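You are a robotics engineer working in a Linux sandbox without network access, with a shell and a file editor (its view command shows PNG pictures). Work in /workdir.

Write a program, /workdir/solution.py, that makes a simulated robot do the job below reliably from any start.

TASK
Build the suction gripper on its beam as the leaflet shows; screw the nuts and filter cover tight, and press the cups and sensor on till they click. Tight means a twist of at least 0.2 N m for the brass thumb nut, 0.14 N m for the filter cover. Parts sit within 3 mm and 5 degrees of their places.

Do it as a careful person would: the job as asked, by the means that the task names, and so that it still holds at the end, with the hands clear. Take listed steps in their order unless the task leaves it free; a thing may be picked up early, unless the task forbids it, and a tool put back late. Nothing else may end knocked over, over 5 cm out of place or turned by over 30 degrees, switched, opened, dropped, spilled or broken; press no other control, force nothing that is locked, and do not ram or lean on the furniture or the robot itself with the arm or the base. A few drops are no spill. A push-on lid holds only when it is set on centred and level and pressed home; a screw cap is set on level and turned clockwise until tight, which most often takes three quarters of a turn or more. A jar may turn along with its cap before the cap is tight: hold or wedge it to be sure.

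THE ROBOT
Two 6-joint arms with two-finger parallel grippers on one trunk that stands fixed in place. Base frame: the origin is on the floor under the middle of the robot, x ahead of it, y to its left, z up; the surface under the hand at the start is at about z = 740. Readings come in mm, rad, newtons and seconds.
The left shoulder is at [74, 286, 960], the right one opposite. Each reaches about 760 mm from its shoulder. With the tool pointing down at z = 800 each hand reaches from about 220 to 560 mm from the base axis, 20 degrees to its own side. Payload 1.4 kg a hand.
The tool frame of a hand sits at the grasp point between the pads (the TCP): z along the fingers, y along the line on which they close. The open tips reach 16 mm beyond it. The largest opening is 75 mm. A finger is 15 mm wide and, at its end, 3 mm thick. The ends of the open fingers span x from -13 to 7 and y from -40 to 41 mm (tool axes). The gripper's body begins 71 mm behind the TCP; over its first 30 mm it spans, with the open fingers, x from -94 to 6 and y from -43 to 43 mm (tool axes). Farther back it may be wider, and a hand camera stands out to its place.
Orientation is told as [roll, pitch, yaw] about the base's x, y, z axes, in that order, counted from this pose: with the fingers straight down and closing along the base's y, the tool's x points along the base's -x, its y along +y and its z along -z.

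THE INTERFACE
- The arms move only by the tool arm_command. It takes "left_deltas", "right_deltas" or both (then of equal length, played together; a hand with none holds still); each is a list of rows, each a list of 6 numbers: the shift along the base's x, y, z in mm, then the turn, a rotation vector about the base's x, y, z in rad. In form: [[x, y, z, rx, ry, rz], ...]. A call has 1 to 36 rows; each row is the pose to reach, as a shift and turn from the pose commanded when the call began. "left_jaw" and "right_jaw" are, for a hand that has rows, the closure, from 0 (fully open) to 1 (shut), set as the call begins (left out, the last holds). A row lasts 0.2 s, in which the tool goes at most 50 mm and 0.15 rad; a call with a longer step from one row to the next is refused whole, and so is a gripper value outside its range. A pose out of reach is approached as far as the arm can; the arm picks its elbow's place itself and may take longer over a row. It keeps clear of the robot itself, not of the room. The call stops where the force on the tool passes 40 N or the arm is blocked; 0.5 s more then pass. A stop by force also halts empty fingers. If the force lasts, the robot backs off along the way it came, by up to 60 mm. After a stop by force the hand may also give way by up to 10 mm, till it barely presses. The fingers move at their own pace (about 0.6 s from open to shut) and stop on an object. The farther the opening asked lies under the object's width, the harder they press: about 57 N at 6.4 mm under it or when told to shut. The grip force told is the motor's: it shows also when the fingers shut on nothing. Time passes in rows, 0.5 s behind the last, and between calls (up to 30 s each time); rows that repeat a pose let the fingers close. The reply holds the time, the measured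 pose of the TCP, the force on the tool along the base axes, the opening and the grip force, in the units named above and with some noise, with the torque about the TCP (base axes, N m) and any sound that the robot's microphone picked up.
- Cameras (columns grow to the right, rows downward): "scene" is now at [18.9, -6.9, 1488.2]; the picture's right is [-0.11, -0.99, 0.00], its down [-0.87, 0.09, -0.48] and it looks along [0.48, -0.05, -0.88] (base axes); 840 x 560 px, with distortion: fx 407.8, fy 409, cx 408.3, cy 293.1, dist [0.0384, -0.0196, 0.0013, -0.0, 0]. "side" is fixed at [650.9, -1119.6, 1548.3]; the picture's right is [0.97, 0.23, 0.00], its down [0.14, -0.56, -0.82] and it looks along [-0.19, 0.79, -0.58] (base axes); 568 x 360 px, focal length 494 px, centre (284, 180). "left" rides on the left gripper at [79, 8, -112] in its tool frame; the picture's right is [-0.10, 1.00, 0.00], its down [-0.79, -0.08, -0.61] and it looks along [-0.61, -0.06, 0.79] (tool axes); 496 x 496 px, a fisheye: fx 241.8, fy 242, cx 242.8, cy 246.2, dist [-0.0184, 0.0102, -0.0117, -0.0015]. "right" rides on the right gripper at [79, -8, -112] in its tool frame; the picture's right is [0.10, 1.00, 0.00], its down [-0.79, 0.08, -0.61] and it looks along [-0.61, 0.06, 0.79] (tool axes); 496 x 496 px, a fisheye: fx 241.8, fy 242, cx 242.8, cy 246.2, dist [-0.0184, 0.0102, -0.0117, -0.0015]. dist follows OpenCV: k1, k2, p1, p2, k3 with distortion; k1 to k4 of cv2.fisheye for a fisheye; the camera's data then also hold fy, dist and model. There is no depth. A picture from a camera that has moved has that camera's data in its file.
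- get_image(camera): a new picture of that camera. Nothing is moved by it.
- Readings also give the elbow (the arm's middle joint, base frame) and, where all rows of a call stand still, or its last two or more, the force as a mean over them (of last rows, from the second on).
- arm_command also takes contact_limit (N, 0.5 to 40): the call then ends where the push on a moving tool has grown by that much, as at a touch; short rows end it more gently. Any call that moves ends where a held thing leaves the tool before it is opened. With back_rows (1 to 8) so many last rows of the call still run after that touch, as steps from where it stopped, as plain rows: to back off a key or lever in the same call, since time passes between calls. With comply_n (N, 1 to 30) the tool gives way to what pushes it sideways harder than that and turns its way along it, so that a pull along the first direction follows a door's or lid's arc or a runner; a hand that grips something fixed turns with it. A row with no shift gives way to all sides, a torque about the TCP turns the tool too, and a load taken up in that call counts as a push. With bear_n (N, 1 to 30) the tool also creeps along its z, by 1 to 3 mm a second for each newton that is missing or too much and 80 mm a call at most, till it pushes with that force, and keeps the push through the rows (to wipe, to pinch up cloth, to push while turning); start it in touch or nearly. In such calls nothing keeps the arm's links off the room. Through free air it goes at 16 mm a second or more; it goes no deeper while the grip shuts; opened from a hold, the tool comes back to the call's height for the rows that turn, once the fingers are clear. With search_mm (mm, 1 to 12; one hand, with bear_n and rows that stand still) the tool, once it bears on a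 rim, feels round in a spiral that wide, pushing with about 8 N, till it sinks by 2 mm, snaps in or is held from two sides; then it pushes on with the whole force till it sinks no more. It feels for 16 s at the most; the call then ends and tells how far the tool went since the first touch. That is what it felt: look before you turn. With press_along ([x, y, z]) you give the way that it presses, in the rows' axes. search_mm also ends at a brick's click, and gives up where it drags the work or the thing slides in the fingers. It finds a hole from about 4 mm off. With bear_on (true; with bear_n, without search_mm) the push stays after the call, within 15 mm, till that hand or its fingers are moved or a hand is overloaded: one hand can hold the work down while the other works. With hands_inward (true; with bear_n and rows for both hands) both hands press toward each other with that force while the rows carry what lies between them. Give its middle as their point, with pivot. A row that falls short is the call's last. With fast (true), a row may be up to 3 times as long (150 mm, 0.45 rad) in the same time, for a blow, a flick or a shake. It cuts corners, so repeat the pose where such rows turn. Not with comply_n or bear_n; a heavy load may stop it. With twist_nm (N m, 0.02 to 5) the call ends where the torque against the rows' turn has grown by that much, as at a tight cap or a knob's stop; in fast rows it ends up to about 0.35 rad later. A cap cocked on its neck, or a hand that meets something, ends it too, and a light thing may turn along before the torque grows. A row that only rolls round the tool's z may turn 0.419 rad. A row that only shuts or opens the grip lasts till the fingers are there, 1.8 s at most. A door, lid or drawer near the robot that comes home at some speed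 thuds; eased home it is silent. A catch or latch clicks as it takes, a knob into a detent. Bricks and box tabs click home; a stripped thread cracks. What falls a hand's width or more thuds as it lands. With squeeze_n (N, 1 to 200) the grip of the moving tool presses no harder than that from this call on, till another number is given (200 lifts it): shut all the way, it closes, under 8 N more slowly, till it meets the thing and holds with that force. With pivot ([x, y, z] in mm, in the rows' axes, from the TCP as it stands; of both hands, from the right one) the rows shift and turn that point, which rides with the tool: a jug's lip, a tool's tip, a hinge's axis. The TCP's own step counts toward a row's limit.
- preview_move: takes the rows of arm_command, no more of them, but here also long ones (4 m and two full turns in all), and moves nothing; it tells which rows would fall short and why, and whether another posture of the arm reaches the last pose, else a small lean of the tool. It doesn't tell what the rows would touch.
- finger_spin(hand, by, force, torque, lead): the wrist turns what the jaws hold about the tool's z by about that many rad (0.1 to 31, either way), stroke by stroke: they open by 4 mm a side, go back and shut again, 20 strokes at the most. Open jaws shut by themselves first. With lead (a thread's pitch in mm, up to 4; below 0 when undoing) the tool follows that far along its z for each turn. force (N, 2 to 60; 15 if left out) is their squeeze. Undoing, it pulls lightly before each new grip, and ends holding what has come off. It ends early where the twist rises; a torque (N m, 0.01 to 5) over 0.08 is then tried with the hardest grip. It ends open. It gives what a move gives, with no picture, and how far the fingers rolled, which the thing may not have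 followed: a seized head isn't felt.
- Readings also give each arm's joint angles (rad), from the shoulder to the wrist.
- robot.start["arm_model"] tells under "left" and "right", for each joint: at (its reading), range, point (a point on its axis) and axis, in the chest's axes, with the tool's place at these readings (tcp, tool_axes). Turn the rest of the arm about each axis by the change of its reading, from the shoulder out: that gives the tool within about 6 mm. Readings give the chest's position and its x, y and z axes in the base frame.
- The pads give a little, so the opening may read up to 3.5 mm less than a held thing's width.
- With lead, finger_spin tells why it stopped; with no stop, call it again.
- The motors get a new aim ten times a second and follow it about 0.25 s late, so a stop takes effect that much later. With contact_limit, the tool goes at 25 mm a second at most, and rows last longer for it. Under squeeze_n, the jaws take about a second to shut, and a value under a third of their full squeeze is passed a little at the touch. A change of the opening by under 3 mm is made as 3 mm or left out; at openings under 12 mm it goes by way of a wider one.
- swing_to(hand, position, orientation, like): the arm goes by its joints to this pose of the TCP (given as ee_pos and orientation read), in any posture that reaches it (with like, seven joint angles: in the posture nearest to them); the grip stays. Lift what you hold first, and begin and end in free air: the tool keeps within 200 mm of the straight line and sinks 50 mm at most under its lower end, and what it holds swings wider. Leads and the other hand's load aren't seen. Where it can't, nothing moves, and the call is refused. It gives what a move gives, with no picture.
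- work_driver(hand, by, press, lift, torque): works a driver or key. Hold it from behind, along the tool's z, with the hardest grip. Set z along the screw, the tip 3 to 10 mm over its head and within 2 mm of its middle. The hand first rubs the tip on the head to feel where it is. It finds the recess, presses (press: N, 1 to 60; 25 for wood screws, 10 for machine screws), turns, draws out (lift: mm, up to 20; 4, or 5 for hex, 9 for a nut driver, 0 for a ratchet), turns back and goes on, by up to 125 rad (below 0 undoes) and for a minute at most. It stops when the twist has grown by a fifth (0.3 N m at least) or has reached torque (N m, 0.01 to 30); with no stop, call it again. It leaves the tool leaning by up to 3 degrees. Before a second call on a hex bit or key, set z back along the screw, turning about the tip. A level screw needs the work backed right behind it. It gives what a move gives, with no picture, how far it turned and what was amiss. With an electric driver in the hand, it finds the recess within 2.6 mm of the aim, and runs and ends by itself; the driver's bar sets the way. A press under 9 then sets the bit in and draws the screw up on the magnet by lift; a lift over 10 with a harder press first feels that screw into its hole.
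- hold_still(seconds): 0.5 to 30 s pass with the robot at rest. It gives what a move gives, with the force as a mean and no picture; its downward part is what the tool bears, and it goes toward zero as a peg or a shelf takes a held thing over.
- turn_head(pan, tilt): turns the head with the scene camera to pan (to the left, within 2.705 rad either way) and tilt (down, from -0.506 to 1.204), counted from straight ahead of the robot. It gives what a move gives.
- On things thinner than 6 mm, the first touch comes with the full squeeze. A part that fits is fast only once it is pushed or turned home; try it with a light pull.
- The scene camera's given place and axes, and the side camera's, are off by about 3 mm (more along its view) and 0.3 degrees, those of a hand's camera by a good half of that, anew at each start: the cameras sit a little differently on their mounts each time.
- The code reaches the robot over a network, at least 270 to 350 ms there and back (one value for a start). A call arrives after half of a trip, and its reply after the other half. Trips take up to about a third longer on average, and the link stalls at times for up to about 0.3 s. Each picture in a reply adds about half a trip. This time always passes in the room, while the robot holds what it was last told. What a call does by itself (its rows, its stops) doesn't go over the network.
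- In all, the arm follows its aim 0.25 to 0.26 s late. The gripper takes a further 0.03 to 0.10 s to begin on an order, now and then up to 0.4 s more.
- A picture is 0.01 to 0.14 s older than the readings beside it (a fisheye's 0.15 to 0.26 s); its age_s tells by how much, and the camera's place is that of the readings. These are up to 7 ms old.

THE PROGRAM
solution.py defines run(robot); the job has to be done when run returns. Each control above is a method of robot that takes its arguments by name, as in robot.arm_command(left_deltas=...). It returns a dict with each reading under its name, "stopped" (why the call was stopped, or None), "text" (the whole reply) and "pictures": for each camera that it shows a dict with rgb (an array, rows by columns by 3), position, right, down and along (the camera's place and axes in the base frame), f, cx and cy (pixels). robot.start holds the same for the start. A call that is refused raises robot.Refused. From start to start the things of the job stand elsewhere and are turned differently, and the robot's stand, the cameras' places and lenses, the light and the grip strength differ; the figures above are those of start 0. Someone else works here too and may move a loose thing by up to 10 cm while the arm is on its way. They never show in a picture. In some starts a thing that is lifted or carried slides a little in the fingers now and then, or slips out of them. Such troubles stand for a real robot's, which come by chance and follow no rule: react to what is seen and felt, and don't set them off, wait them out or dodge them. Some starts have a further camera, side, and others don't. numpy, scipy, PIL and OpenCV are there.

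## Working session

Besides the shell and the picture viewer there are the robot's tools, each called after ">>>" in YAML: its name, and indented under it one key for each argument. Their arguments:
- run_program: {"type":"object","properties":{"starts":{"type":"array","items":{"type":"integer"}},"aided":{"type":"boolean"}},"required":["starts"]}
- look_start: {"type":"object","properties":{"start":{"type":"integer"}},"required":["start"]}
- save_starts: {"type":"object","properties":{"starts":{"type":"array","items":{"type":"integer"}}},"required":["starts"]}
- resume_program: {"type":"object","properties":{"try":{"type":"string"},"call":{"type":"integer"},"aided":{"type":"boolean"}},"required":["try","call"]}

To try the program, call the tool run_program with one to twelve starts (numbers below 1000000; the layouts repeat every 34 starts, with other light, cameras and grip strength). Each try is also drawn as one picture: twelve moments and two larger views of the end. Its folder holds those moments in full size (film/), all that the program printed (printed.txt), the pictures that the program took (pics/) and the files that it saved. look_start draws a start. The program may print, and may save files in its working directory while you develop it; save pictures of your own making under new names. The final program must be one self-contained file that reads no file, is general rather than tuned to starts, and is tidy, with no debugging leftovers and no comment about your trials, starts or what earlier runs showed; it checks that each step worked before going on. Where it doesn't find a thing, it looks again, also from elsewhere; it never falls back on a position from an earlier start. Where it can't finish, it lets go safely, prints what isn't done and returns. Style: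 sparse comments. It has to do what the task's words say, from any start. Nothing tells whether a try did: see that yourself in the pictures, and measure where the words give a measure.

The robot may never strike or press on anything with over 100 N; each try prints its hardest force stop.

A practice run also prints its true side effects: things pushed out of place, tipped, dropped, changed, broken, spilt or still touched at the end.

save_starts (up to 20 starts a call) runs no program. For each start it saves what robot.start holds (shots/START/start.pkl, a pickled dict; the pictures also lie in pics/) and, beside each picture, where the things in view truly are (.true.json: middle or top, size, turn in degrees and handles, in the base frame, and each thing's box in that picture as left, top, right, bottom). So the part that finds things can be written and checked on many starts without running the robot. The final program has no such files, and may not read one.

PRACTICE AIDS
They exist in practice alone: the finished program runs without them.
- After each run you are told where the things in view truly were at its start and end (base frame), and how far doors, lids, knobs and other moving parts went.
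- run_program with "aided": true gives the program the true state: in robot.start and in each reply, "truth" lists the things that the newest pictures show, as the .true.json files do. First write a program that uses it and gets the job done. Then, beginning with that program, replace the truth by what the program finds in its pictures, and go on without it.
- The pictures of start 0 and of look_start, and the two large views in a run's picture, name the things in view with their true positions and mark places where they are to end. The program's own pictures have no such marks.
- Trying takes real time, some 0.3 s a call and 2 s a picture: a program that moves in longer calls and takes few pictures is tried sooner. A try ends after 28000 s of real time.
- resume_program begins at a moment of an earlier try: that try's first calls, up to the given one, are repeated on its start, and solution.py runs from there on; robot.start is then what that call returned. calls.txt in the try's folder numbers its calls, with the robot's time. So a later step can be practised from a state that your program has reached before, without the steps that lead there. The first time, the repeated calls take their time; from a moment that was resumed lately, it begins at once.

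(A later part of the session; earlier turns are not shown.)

View /workdir/tmp/surv0.png

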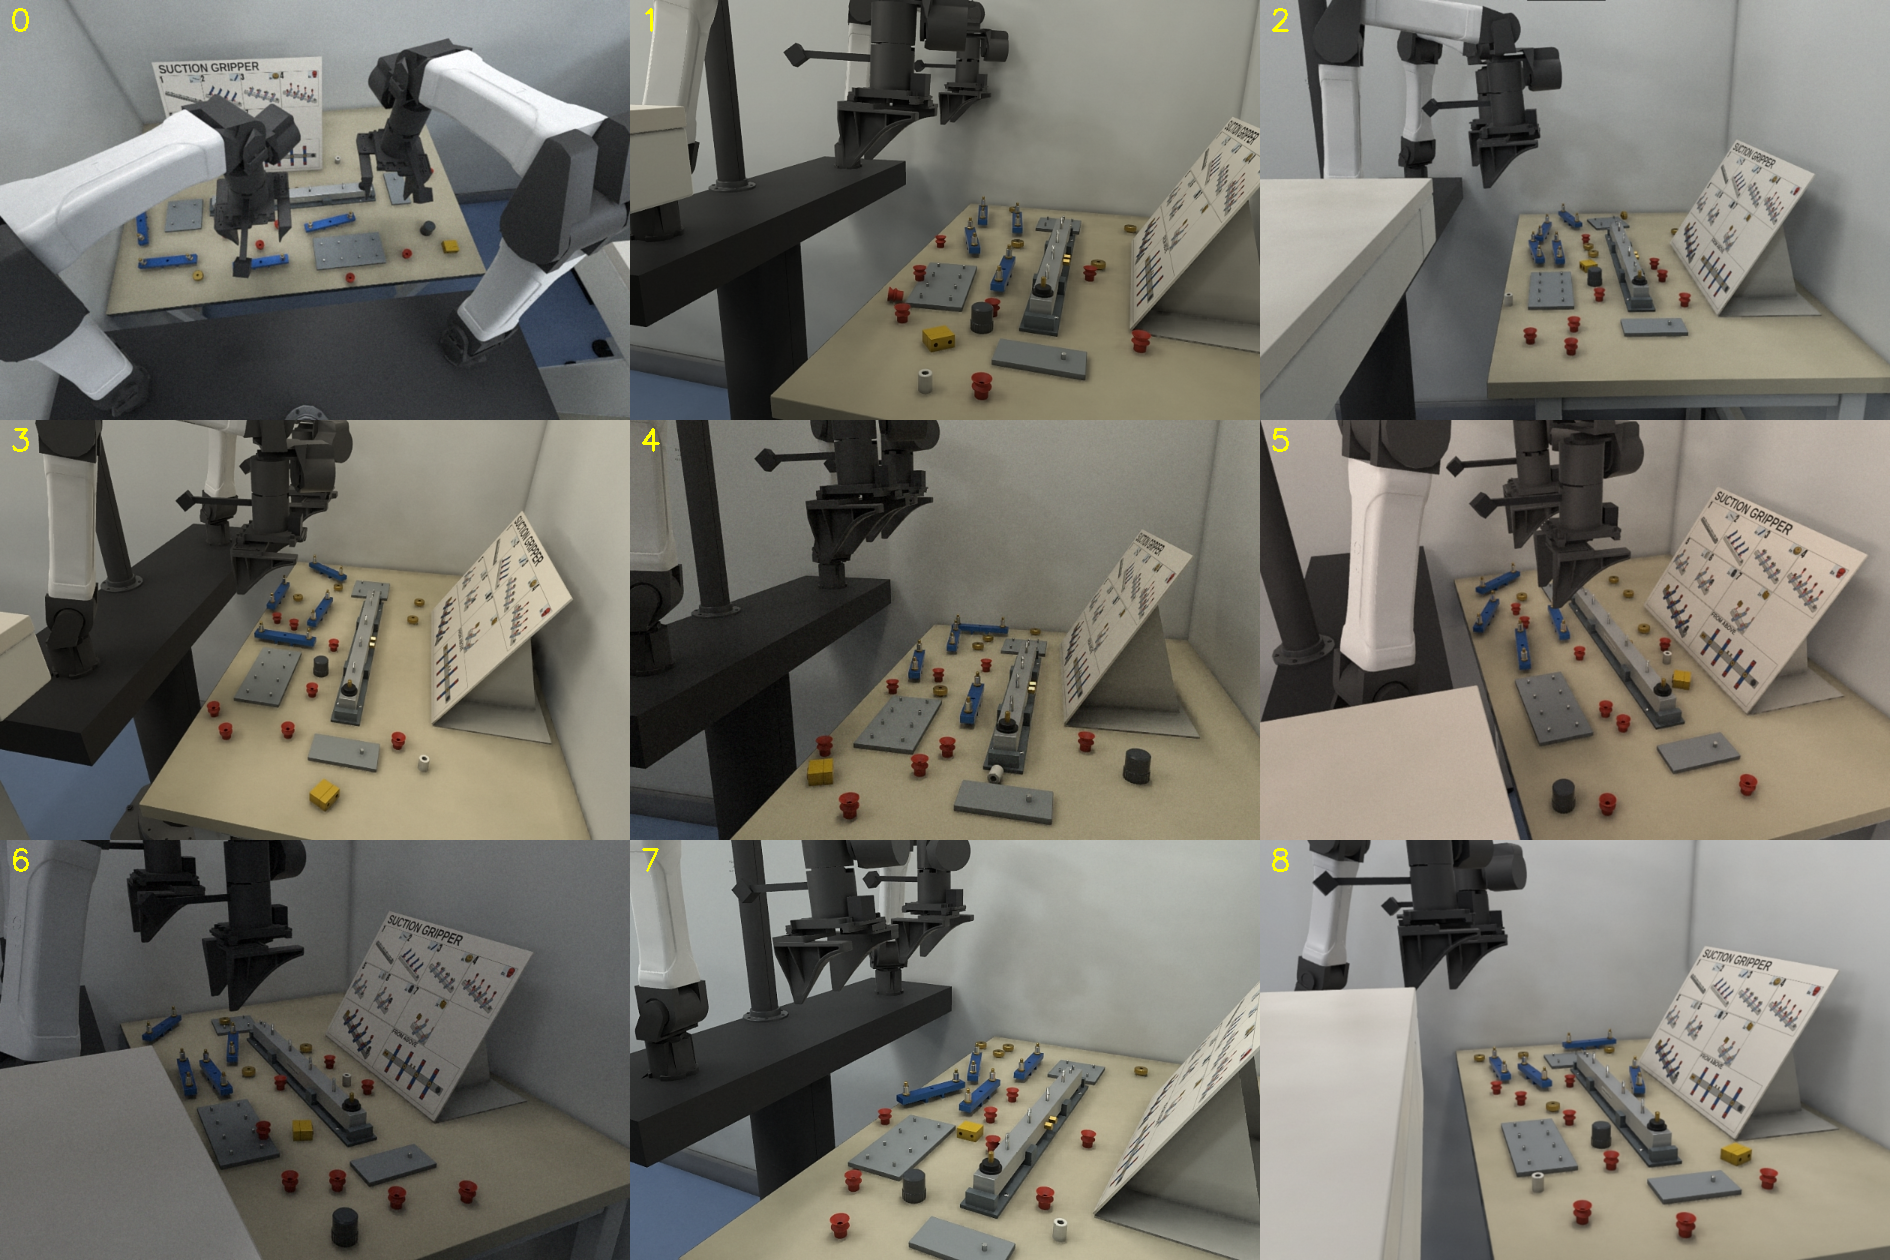

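View /workdir/tmp/surv9.png

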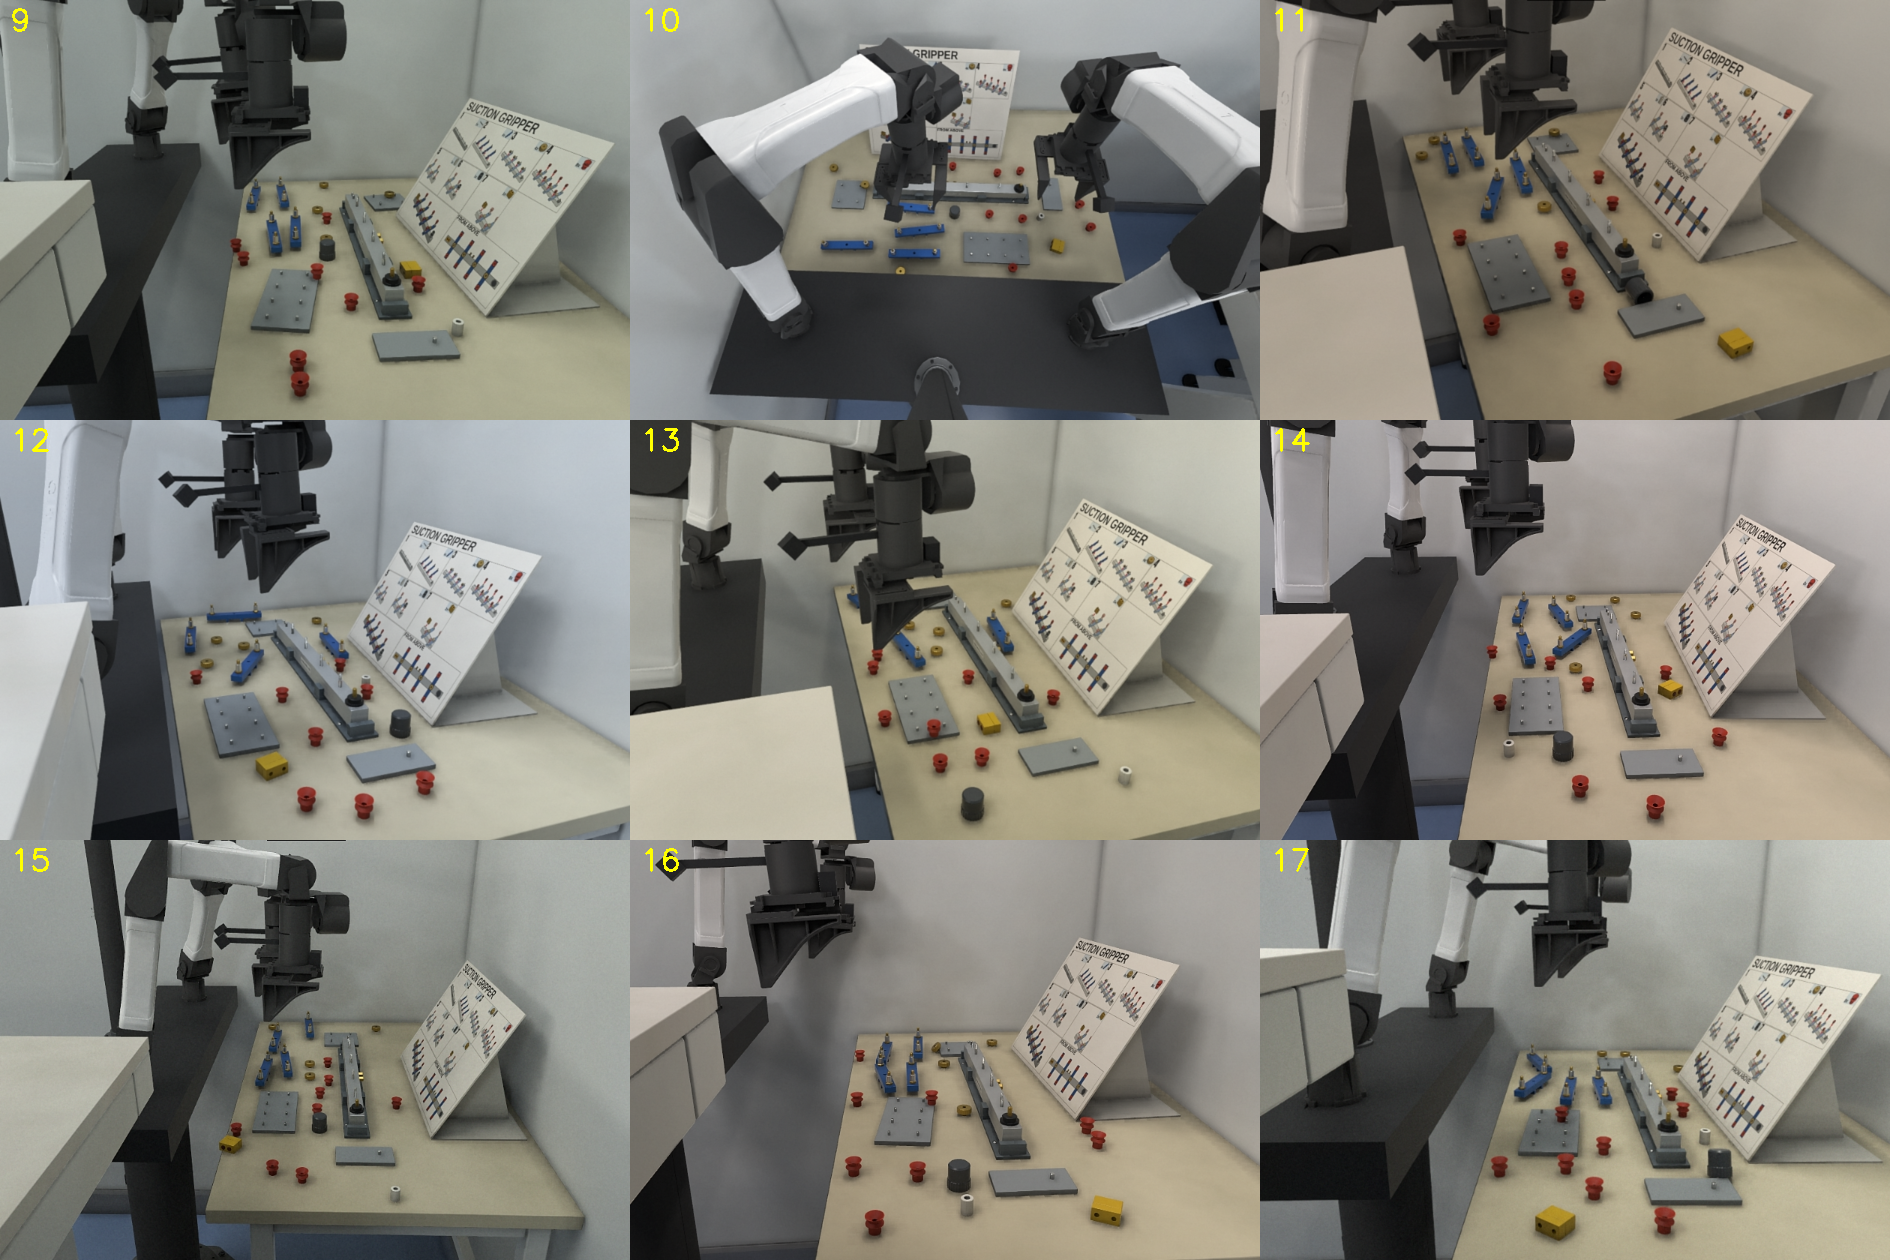

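```bash
cd /workdir; cat > tmp/surv2.py <<'E'
import pickle,cv2,numpy as np,json,glob
ims=[]
for s in range(18,36):
    d=pickle.load(open(f'shots/{s}/start.pkl','rb'))
    p=d['pictures']['scene']
    print(s,list(d['pictures']),p['position'],p['f'],d.get('head pan, tilt'),d['left_ee_pos'],d['right_ee_pos'])
    im=cv2.resize(p['rgb'][:,:,::-1],(630,420)).copy()
    cv2.putText(im,str(s),(10,30),0,1,(0,255,255),2)
    ims.append(im)
for k in range(0,18,9):
    cv2.imwrite(f'tmp/surv{k+18}.png',np.vstack([np.hstack(ims[k+3*i:k+3*i+3]) for i in range(3)]))
d=pickle.load(open(f'shots/5/start.pkl','rb'))
im=d['pictures']['scene']['rgb'][:,:,::-1]
cv2.imwrite('tmp/a.png',cv2.resize(im[80:440,380:840],None,fx=3,fy=3,interpolation=cv2.INTER_CUBIC))
E
python3 tmp/surv2.py
```

```text
18 ['scene', 'right', 'left', 'side'] [ 503.6 -899.2 1242.9] 698.3 None [304.2, 137.6, 978.4] [250.9, -102.0, 1026.4]
19 ['scene', 'right', 'left', 'side'] [ 159.1 -865.8 1170.8] 715.2 None [312.7, 118.1, 979.6] [251.4, -108.3, 1023.2]
20 ['scene', 'right', 'left', 'side'] [ 620.6 -867.3 1209.6] 699.3 None [258.1, 91.6, 1000.5] [257.9, -81.1, 1014.7]
21 ['scene', 'right', 'left', 'side'] [  741.4 -1231.   1206.6] 769.1 None [315.3, 116.2, 978.0] [260.0, -466.1, 974.2]
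22 ['scene', 'right', 'left', 'side'] [ 601.8 -879.9 1238.3] 706.6 None [336.4, 209.5, 977.0] [278.6, -429.5, 973.5]
23 ['scene', 'right', 'left', 'side'] [ 754.6 -843.1 1202.2] 624.9 None [268.1, 67.5, 978.2] [355.7, -243.3, 977.7]
24 ['scene', 'right', 'left', 'side'] [ 352.6 -930.9 1160. ] 731.7 None [288.4, 418.5, 1007.7] [321.9, -230.5, 1010.5]
25 ['scene', 'right', 'left', 'side'] [ 674.9 -922.2 1193.9] 659.8 None [312.7, 116.2, 978.7] [301.0, -143.6, 1018.0]
26 ['scene', 'right', 'left', 'side'] [ 570.2 -913.2 1197. ] 640.6 None [316.2, 103.3, 979.3] [298.6, -147.5, 977.8]
27 ['scene', 'right', 'left', 'side'] [ 656.5 -874.9 1186.9] 636.5 None [273.2, 25.9, 980.1] [353.8, -271.6, 977.7]
28 ['scene', 'right', 'left', 'side'] [ 661.2 -937.8 1253.2] 649.5 None [268.4, 67.1, 979.4] [272.6, -192.4, 1023.1]
29 ['scene', 'right', 'left', 'side'] [  91.4 -862.5 1290.6] 752.4 None [262.2, 91.1, 1028.3] [326.9, -220.2, 1007.2]
30 ['scene', 'right', 'left', 'side'] [ 168.3 -923.1 1287. ] 736.4 None [272.0, 46.1, 978.8] [291.3, -161.2, 1010.2]
31 ['scene', 'right', 'left', 'side'] [ 190.2 -901.9 1115.7] 675.3 None [271.4, 42.0, 979.1] [296.4, -154.6, 977.5]
32 ['scene', 'right', 'left', 'side'] [ 276.5 -812.6 1268. ] 668.5 None [304.3, 142.4, 977.8] [306.6, -128.2, 1006.1]
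33 ['scene', 'right', 'left', 'side'] [ 547.9 -881.9 1251.2] 691.6 None [308.0, 128.2, 977.8] [255.5, -98.7, 1028.3]
34 ['scene', 'right', 'left', 'side'] [  328.5 -1240.2  1315.7] 769.1 None [268.4, 67.8, 978.4] [334.4, -211.0, 977.4]
35 ['scene', 'right', 'left', 'side'] [ 636.5 -811.  1292.5] 631.6 None [282.4, 425.3, 975.5] [298.9, -147.8, 1001.8]
```

View /workdir/tmp/a.png

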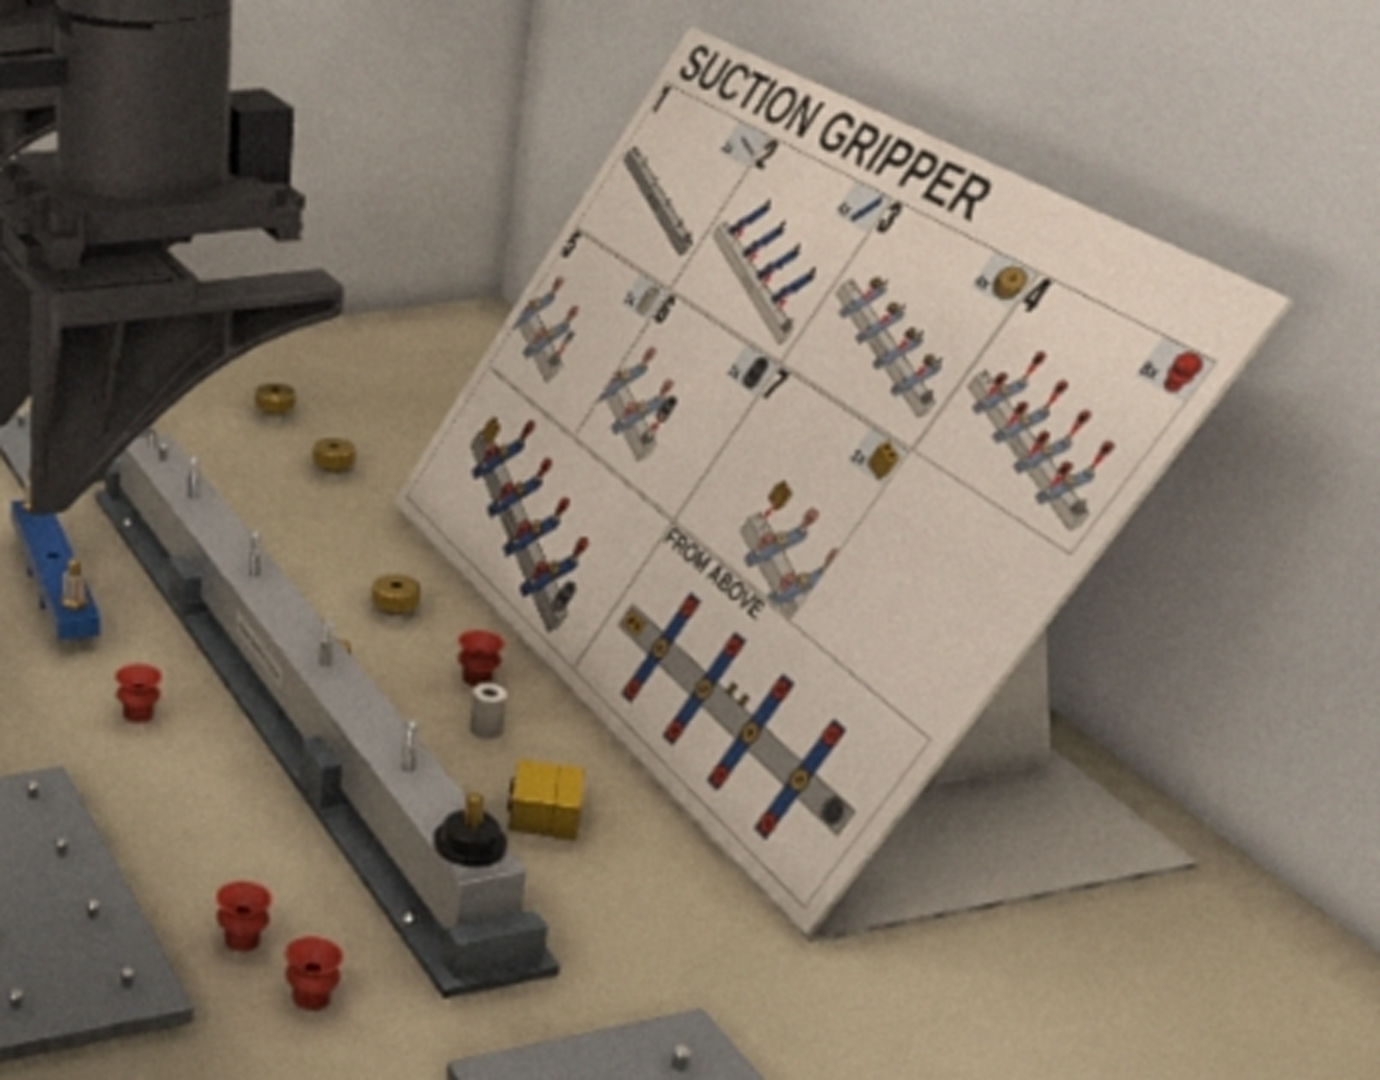

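View /workdir/tmp/surv18.png

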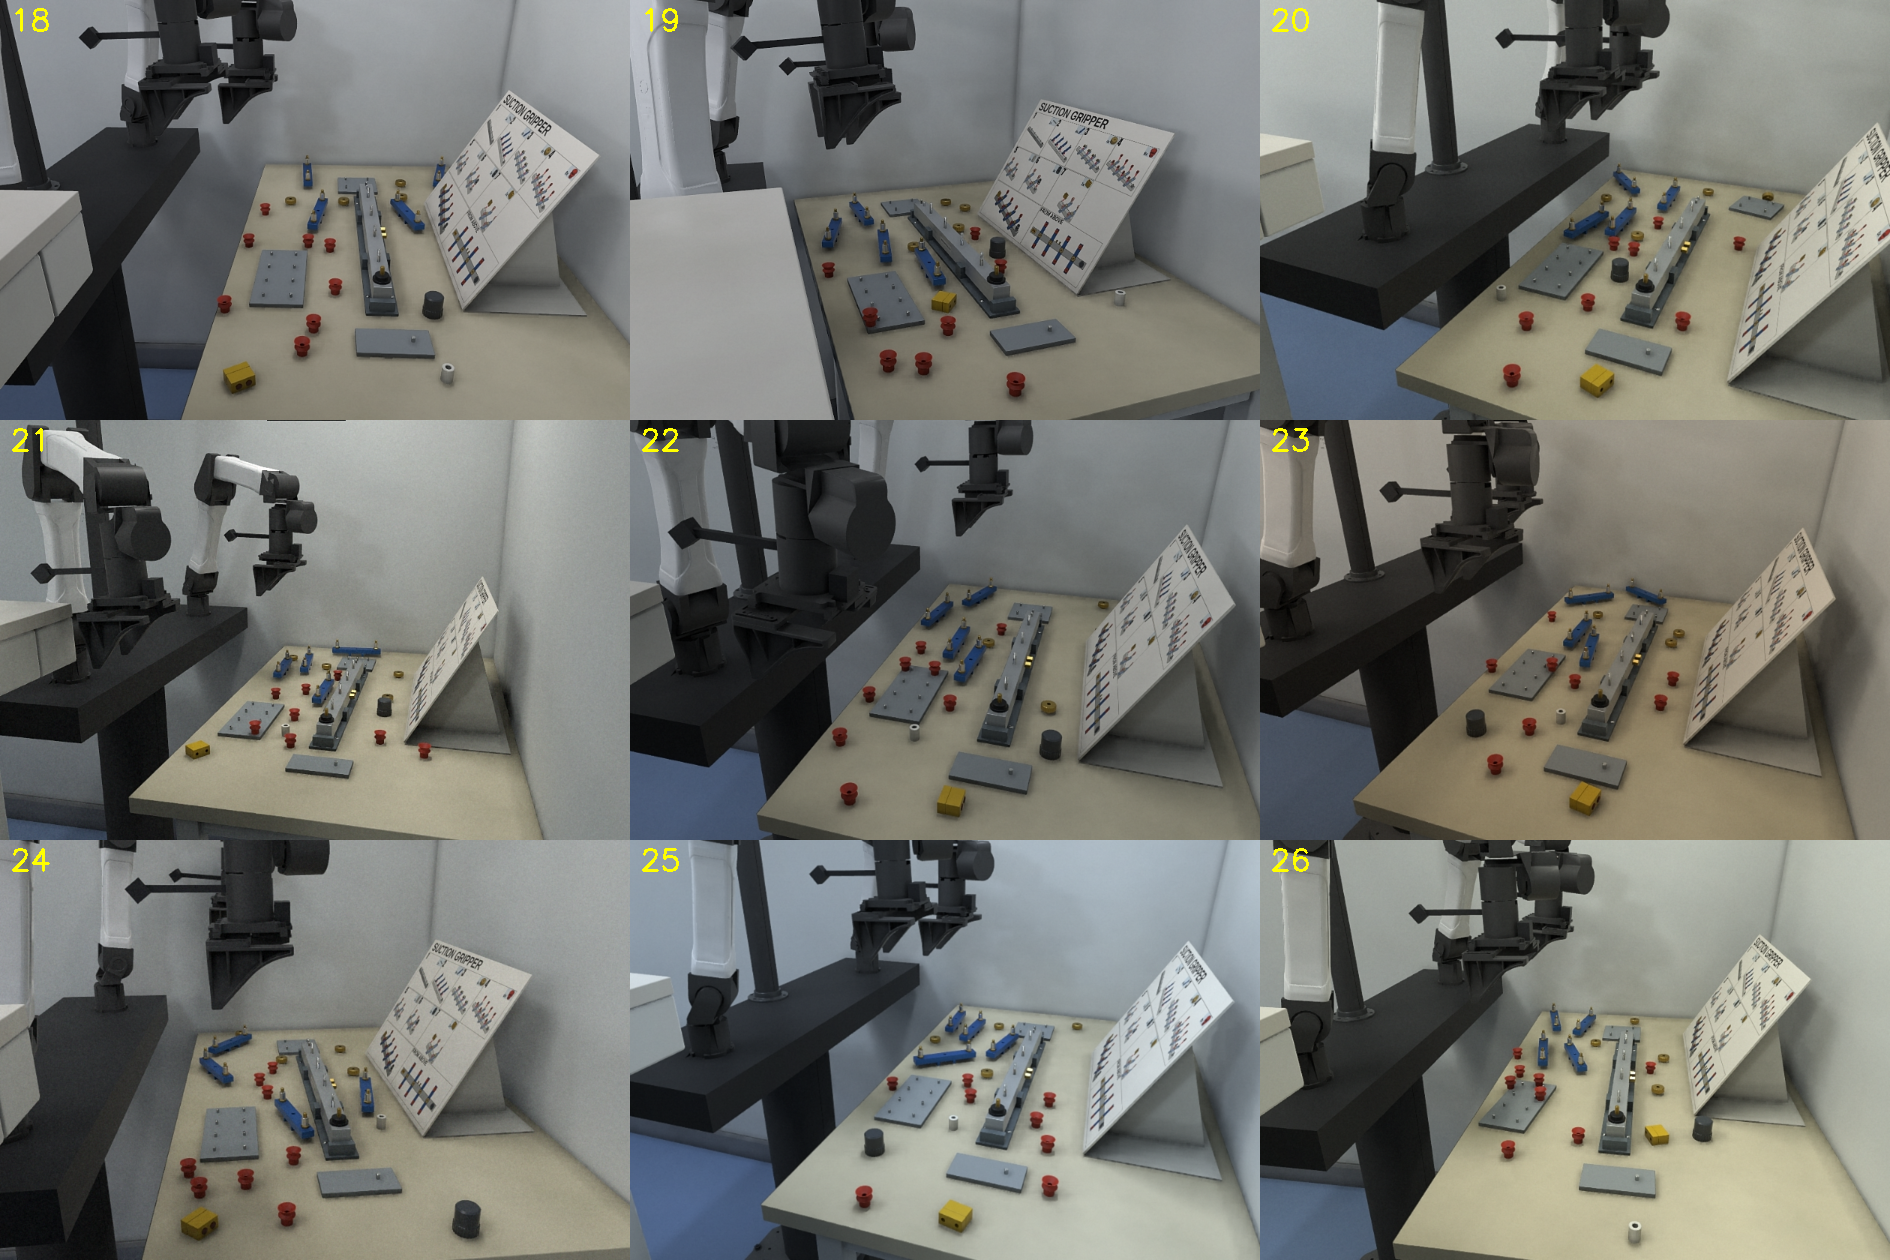

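View /workdir/tmp/surv27.png

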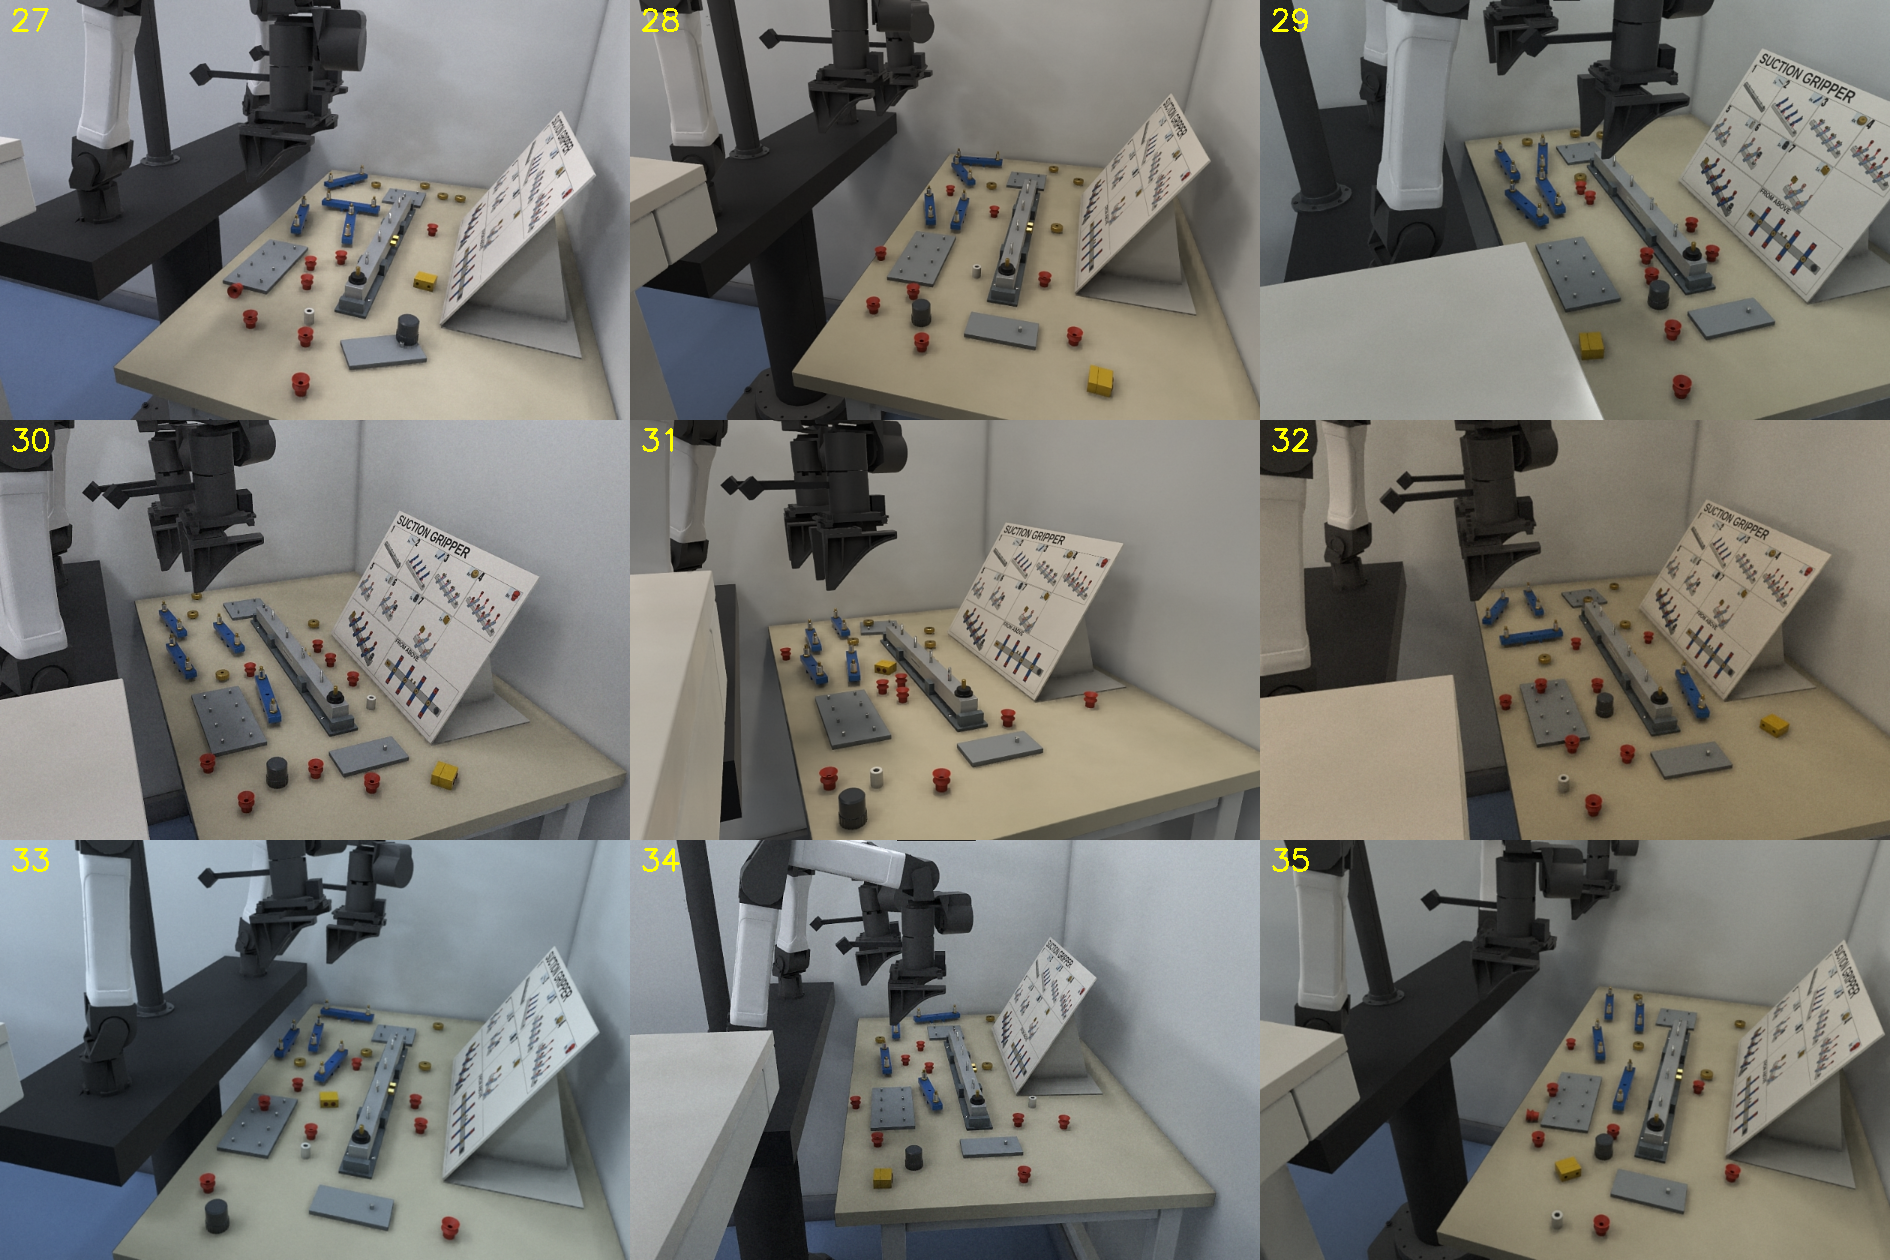

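```bash
cd /workdir; cat > tmp/tr.py <<'E'
import json,glob,collections
for s in range(34):
    T={}
    for f in glob.glob(f'shots/{s}/pics/*.true.json'):
        for t in json.load(open(f))['things']:
            T[(t['name'],tuple(t.get('centre',t.get('top',()))))]=t
    c=collections.Counter(k[0] for k in T)
    print(s,dict((k.split()[-1],v) for k,v in c.items()))
    for k,t in sorted(T.items()):
        if t['tilt']>2 or t['foot_top_z'][0]>741 or t['centre'][0]>640 or set(t)-{'name','centre','size','yaw','tilt','foot_top_z','box'}: print('    ',t['name'],t['centre'],t['tilt'],t['foot_top_z'], set(t)-{'name','centre','size','yaw','tilt','foot_top_z','box'} or '')
E
python3 tmp/tr.py
```

```text
0 {'arm': 4, 'element': 1, 'nut': 4, 'cup': 7}
     brass thumb nut [644.0, 333.0, 747.0] 0 [740.0, 754.0] 
     red suction cup [660.0, -262.0, 751.0] 0 [740.0, 763.0] 
1 {'arm': 4, 'element': 1, 'nut': 4, 'cup': 7}
     brass thumb nut [668.0, 77.0, 747.0] 0 [740.0, 754.0] 
     brass thumb nut [734.0, 343.0, 747.0] 0 [740.0, 754.0] 
     red suction cup [369.0, -166.0, 750.0] 83 [735.0, 765.0] 
     red suction cup [383.0, -92.0, 759.0] 0 [748.0, 771.0] 
     red suction cup [654.0, 17.0, 751.0] 0 [740.0, 763.0] 
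     red suction cup [722.0, -211.0, 751.0] 0 [740.0, 763.0] 
2 {'arm': 4, 'element': 1, 'nut': 4, 'cup': 7}
     brass thumb nut [636.0, 374.0, 752.0] 90 [740.0, 764.0] 
     brass thumb nut [758.0, 222.0, 747.0] 0 [740.0, 754.0] 
     red suction cup [656.0, -32.0, 751.0] 0 [740.0, 763.0] 
     red suction cup [660.0, -107.0, 751.0] 0 [740.0, 763.0] 
     red suction cup [679.0, -232.0, 751.0] 0 [740.0, 763.0] 
3 {'arm': 4, 'element': 1, 'nut': 4, 'cup': 7}
4 {'arm': 4, 'element': 1, 'nut': 4, 'cup': 7}
     red suction cup [649.0, -170.0, 751.0] 0 [740.0, 763.0] 
     white filter element [536.0, -279.0, 748.0] 90 [740.0, 755.0] 
5 {'arm': 4, 'element': 1, 'nut': 4, 'cup': 7}
6 {'arm': 4, 'element': 1, 'nut': 3, 'cup': 8}
     brass thumb nut [448.0, 362.0, 755.0] 0 [748.0, 762.0] 
     red suction cup [358.0, -141.0, 759.0] 0 [748.0, 771.0] 
7 {'arm': 4, 'element': 1, 'nut': 4, 'cup': 7}
     brass thumb nut [646.0, 339.0, 747.0] 0 [740.0, 754.0] 
     white filter element [647.0, -257.0, 751.0] 0 [740.0, 762.0] 
8 {'arm': 4, 'element': 1, 'nut': 4, 'cup': 7}
     blue cross arm [660.0, 434.0, 763.0] 0 [740.0, 787.0] 
     blue cross arm [675.0, 134.0, 763.0] 0 [740.0, 787.0] 
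     brass thumb nut [696.0, 383.0, 747.0] 0 [740.0, 754.0] 
9 {'arm': 4, 'element': 1, 'nut': 4, 'cup': 7}
     brass thumb nut [651.0, 264.0, 755.0] 0 [748.0, 762.0] 
     red suction cup [433.0, -133.0, 759.0] 0 [748.0, 771.0] 
10 {'arm': 4, 'element': 1, 'nut': 4, 'cup': 7}
     brass thumb nut [456.0, 238.0, 755.0] 0 [748.0, 762.0] 
11 {'arm': 4, 'element': 1, 'nut': 4, 'cup': 7}
     brass thumb nut [560.0, 364.0, 755.0] 0 [748.0, 762.0] 
12 {'arm': 4, 'element': 1, 'nut': 4, 'cup': 7}
13 {'arm': 4, 'element': 1, 'nut': 4, 'cup': 7}
     blue cross arm [654.0, 103.0, 763.0] 0 [740.0, 787.0] 
     brass thumb nut [731.0, 254.0, 747.0] 0 [740.0, 754.0] 
     red suction cup [429.0, -182.0, 759.0] 0 [748.0, 771.0] 
     red suction cup [660.0, -145.0, 751.0] 0 [740.0, 763.0] 
     white filter element [674.0, -347.0, 751.0] 0 [740.0, 762.0] 
14 {'arm': 4, 'element': 1, 'nut': 4, 'cup': 7}
     red suction cup [655.0, -280.0, 751.0] 0 [740.0, 763.0] 
15 {'arm': 4, 'element': 1, 'nut': 4, 'cup': 7}
16 {'arm': 4, 'element': 1, 'nut': 4, 'cup': 7}
     brass thumb nut [573.0, 324.0, 751.0] 47 [734.0, 768.0] 
     brass thumb nut [715.0, 367.0, 747.0] 0 [740.0, 754.0] 
     red suction cup [536.0, -8.0, 759.0] 0 [748.0, 771.0] 
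     red suction cup [782.0, -178.0, 751.0] 0 [740.0, 763.0] 
     red suction cup [783.0, -127.0, 751.0] 0 [740.0, 763.0] 
17 {'arm': 4, 'element': 1, 'nut': 4, 'cup': 7}
     brass thumb nut [680.0, 224.0, 747.0] 0 [740.0, 754.0] 
     red suction cup [340.0, -98.0, 759.0] 0 [748.0, 771.0] 
18 {'arm': 4, 'element': 1, 'nut': 4, 'cup': 7}
     blue cross arm [677.0, 149.0, 763.0] 0 [740.0, 787.0] 
     blue cross arm [792.0, 387.0, 763.0] 0 [740.0, 787.0] 
     brass thumb nut [680.0, 252.0, 747.0] 0 [740.0, 754.0] 
     brass thumb nut [688.0, 344.0, 747.0] 0 [740.0, 754.0] 
     white filter element [666.0, -346.0, 751.0] 0 [740.0, 762.0] 
19 {'arm': 4, 'element': 1, 'nut': 4, 'cup': 7}
     white filter element [686.0, -230.0, 751.0] 0 [740.0, 762.0] 
20 {'arm': 4, 'element': 1, 'nut': 4, 'cup': 7}
     brass thumb nut [577.0, 402.0, 752.0] 61 [735.0, 769.0] 
21 {'arm': 4, 'element': 1, 'nut': 4, 'cup': 7}
     brass thumb nut [648.0, 208.0, 747.0] 0 [740.0, 754.0] 
     red suction cup [403.0, -230.0, 759.0] 0 [748.0, 771.0] 
     red suction cup [644.0, -202.0, 751.0] 0 [740.0, 763.0] 
22 {'arm': 4, 'element': 1, 'nut': 4, 'cup': 7}
     brass thumb nut [643.0, 255.0, 747.0] 0 [740.0, 754.0] 
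     brass thumb nut [646.0, 428.0, 747.0] 0 [740.0, 754.0] 
     red suction cup [287.0, -34.0, 759.0] 0 [748.0, 771.0] 
     red suction cup [346.0, -34.0, 759.0] 0 [748.0, 771.0] 
23 {'arm': 4, 'element': 1, 'nut': 4, 'cup': 7}
     brass thumb nut [662.0, 121.0, 747.0] 0 [740.0, 754.0] 
     brass thumb nut [672.0, 178.0, 747.0] 0 [740.0, 754.0] 
     brass thumb nut [793.0, 272.0, 747.0] 0 [740.0, 754.0] 
     red suction cup [458.0, -86.0, 759.0] 0 [748.0, 771.0] 
     red suction cup [680.0, -137.0, 751.0] 0 [740.0, 763.0] 
     red suction cup [689.0, -46.0, 751.0] 0 [740.0, 763.0] 
24 {'arm': 4, 'element': 1, 'nut': 4, 'cup': 7}
25 {'arm': 4, 'element': 1, 'nut': 4, 'cup': 7}
     red suction cup [644.0, -342.0, 751.0] 0 [740.0, 763.0] 
26 {'arm': 4, 'element': 1, 'nut': 4, 'cup': 7}
     red suction cup [320.0, -72.0, 759.0] 0 [748.0, 771.0] 
     red suction cup [390.0, -110.0, 759.0] 0 [748.0, 771.0] 
27 {'arm': 4, 'element': 1, 'nut': 4, 'cup': 7}
     red suction cup [296.0, -271.0, 750.0] 83 [734.0, 766.0] 
28 {'arm': 4, 'element': 1, 'nut': 4, 'cup': 7}
     brass thumb nut [642.0, 376.0, 747.0] 0 [740.0, 754.0] 
     brass thumb nut [668.0, 29.0, 747.0] 0 [740.0, 754.0] 
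     brass thumb nut [709.0, 304.0, 747.0] 0 [740.0, 754.0] 
     red suction cup [657.0, -182.0, 751.0] 0 [740.0, 763.0] 
29 {'arm': 4, 'element': 1, 'nut': 4, 'cup': 7}
30 {'arm': 4, 'element': 1, 'nut': 4, 'cup': 7}
31 {'arm': 4, 'element': 1, 'nut': 4, 'cup': 7}
     brass thumb nut [467.0, 328.0, 755.0] 0 [748.0, 762.0] 
     red suction cup [714.0, -251.0, 751.0] 0 [740.0, 763.0] 
32 {'arm': 4, 'element': 1, 'nut': 4, 'cup': 7}
     blue cross arm [678.0, -122.0, 763.0] 0 [740.0, 787.0] 
     brass thumb nut [608.0, 322.0, 755.0] 0 [748.0, 762.0] 
     brass thumb nut [659.0, 182.0, 747.0] 0 [740.0, 754.0] 
     brass thumb nut [709.0, 416.0, 747.0] 0 [740.0, 754.0] 
     red suction cup [414.0, -48.0, 759.0] 0 [748.0, 771.0] 
     red suction cup [684.0, 100.0, 751.0] 0 [740.0, 763.0] 
33 {'arm': 4, 'element': 1, 'nut': 4, 'cup': 7}
     red suction cup [249.0, -130.0, 759.0] 0 [748.0, 771.0] 
```

```bash
cd /workdir; cat > solution.py <<'E'
import numpy as np, os, pickle, time
from scipy.spatial.transform import Rotation as Rot
R0 = np.diag([-1., 1., -1.])
def rot(rpy): return Rot.from_euler('xyz', rpy).as_matrix() @ R0
def run(robot):
    print(os.getcwd(), os.listdir('.'), os.path.exists('/workdir/shots'))
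    print([a for a in dir(robot) if not a.startswith('_')])
    s = robot.start
    print(s.get('truth'))
    cmd = {h: [np.array(s[h+'_ee_pos']), rot(s[h+'_orientation'])] for h in ('left', 'right')}
    log=[]
    def go(h, p, rpy, **kw):
        p0, r0 = cmd[h]
        dp = np.array(p) - p0
        dr = Rot.from_matrix(rot(rpy) @ r0.T).as_rotvec()
        n = int(max(np.linalg.norm(dp) / 30, np.linalg.norm(dr) / .12)) + 1
        rows = [list(np.r_[dp, dr] * (i + 1) / n) for i in range(n)]
        r = robot.arm_command(**{h + '_deltas': rows}, **kw)
        cmd[h] = [np.array(p, float), rot(rpy)]
        print('GO', h, p, rpy); print(r['text']); print(list(r), list(r['pictures']))
        return r
    def look(h):
        r = robot.get_image(camera=h)
        print(r['text'], list(r))
        log.append(r)
    go('left', [330, 330, 1000], [0, 0, 0])
    go('right', [400, -100, 980], [0, 0, 0])
    look('right')
    go('right', [560, -20, 1000], [0, -0.3, 0])
    look('right')
    go('right', [580, -20, 900], [0, -0.3, 0])
    look('right')
    go('right', [480, -150, 860], [0, 0, 0])
    look('right')
    go('right', [480, -150, 860], [0, 0.4, 0])
    look('right')
    go('right', [480, 0, 860], [0, 0.4, 0])
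    look('right')
    go('right', [420, -115, 830], [0, 0, 0])
    look('right')
    go('right', [330, -330, 860], [0, 0, 0])
    look('right')
    go('left', [480, 150, 860], [0, 0, 0])
    look('left')
    go('left', [580, 150, 950], [0, -.3, 0])
    look('left')
    look('scene')
    pickle.dump(log, open('log.pkl', 'wb'))
E
```

```text
(no output)
```

>>> run_program:
  starts: [0]
  aided: true

```text
start 0: the program ran to its end; ended at 27 s after 22 calls; force stops 0; side effects: none; picture: runs/004_start0/film.png
truly, at the start (base frame, mm): blue cross arm middle [405.0, -115.0, 763.0], turned 9.0 degrees; blue cross arm middle [310.0, 76.0, 763.0], turned -177.0 degrees; blue cross arm middle [464.0, 390.0, 763.0], turned -78.0 degrees; blue cross arm middle [340.0, 307.0, 763.0], turned 0.0 degrees; white filter element middle [619.0, -170.0, 751.0], turned -147.0 degrees; brass thumb nut middle [623.0, 378.0, 747.0], turned 13.0 degrees; red suction cup middle [541.0, -432.0, 751.0], turned -36.0 degrees; red suction cup middle [660.0, -262.0, 751.0], turned 101.0 degrees; brass thumb nut middle [556.0, 32.0, 747.0], turned 22.0 degrees; red suction cup middle [293.0, -297.0, 751.0], turned 53.0 degrees; red suction cup middle [359.0, 77.0, 751.0], turned 28.0 degrees; brass thumb nut middle [296.0, 233.0, 747.0], turned 169.0 degrees; red suction cup middle [572.0, -247.0, 751.0], turned 80.0 degrees; red suction cup middle [246.0, -141.0, 751.0], turned -121.0 degrees; brass thumb nut middle [644.0, 333.0, 747.0], turned 169.0 degrees; red suction cup middle [402.0, 167.0, 751.0], turned 134.0 degrees
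truly, at the end (base frame, mm): blue cross arm middle [405.0, -115.0, 763.0], turned 9.0 degrees; blue cross arm middle [310.0, 76.0, 763.0], turned -177.0 degrees; blue cross arm middle [464.0, 390.0, 763.0], turned -78.0 degrees; blue cross arm middle [340.0, 307.0, 763.0], turned 0.0 degrees; white filter element middle [619.0, -170.0, 751.0], turned -147.0 degrees; brass thumb nut middle [623.0, 378.0, 747.0], turned 13.0 degrees; red suction cup middle [541.0, -432.0, 751.0], turned -36.0 degrees; red suction cup middle [660.0, -262.0, 751.0], turned 101.0 degrees; brass thumb nut middle [556.0, 32.0, 747.0], turned 22.0 degrees; red suction cup middle [293.0, -297.0, 751.0], turned 53.0 degrees; red suction cup middle [359.0, 77.0, 751.0], turned 28.0 degrees; brass thumb nut middle [296.0, 233.0, 747.0], turned 169.0 degrees; red suction cup middle [572.0, -247.0, 751.0], turned 80.0 degrees; red suction cup middle [246.0, -141.0, 751.0], turned -121.0 degrees; brass thumb nut middle [644.0, 333.0, 747.0], turned 169.0 degrees; red suction cup middle [402.0, 167.0, 751.0], turned 134.0 degrees

right_contact_force: [0.4, 0.1, -1.8]
right_torque: [0.0, -0.03, -0.04]
right_opening: 75.0
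right_grip_force: 0.1
right_joint angles: [-0.67, 0.265, 0.0, 2.272, 0.869, 1.728, -0.637]
right_elbow: [130.0, -354.8, 1215.0]
left joints allow a turn about the tool's z of: [2.443, -1.745]
chest position: [0.1, 0.2, 960.0]
chest axes: [[1.0, 0.0, 0.0], [0.0, 1.0, 0.0], [0.0, 0.0, 1.0]]
head pan, tilt: [-0.106, 1.068]
['stopped', 'text', 't', 'left_ee_pos', 'left_orientation', 'left_contact_force', 'left_torque', 'left_opening', 'left_grip_force', 'left_joint angles', 'left_elbow', 'right_ee_pos', 'right_orientation', 'right_contact_force', 'right_torque', 'right_opening', 'right_grip_force', 'right_joint angles', 'right_elbow', "left joints allow a turn about the tool's z of", 'chest position', 'chest axes', 'head pan, tilt', 'truth', 'pictures'] []
taken ['stopped', 'text', 'taken', 'truth', 'pictures']
GO left [580, 150, 950] [0, -0.3, 0]
t: 26.1
left_ee_pos: [539.3, 142.8, 921.4]
left_orientation: [-0.038, -0.216, 0.004]
left_contact_force: [-2.2, 0.1, 1.0]
left_torque: [-0.05, -0.08, 0.0]
left_opening: 75.0
left_grip_force: 0.0
left_joint angles: [0.3, 1.129, 0.0, 0.307, 1.489, 1.599, 0.297]
left_elbow: [307.0, 223.0, 1073.3]
left hand out of reach, approached as far as the arm can: row 3 (row 3: joint 4 at its end (1 is at the shoulder); short by 13.0 mm and 0.017 rad)
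right_ee_pos: [171.0, -454.1, 830.6]
right_orientation: [0.035, 0.305, -0.005]
right_contact_force: [-0.1, -0.1, -1.1]
right_torque: [0.01, -0.02, -0.02]
right_opening: 75.0
right_grip_force: 0.1
right_joint angles: [-0.67, 0.265, 0.0, 2.271, 0.869, 1.728, -0.639]
right_elbow: [130.0, -354.8, 1215.0]
left joints allow a turn about the tool's z of: [2.443, -1.745]
chest position: [0.1, 0.2, 960.0]
chest axes: [[1.0, 0.0, 0.0], [0.0, 1.0, 0.0], [0.0, 0.0, 1.0]]
head pan, tilt: [-0.106, 1.068]
['stopped', 'text', 't', 'left_ee_pos', 'left_orientation', 'left_contact_force', 'left_torque', 'left_opening', 'left_grip_force', 'left_joint angles', 'left_elbow', 'left hand out of reach, approached as far as the arm can', 'right_ee_pos', 'right_orientation', 'right_contact_force', 'right_torque', 'right_opening', 'right_grip_force', 'right_joint angles', 'right_elbow', "left joints allow a turn about the tool's z of", 'chest position', 'chest axes', 'head pan, tilt', 'truth', 'pictures'] []
taken ['stopped', 'text', 'taken', 'truth', 'pictures']
taken ['stopped', 'text', 'taken', 'truth', 'pictures']
```

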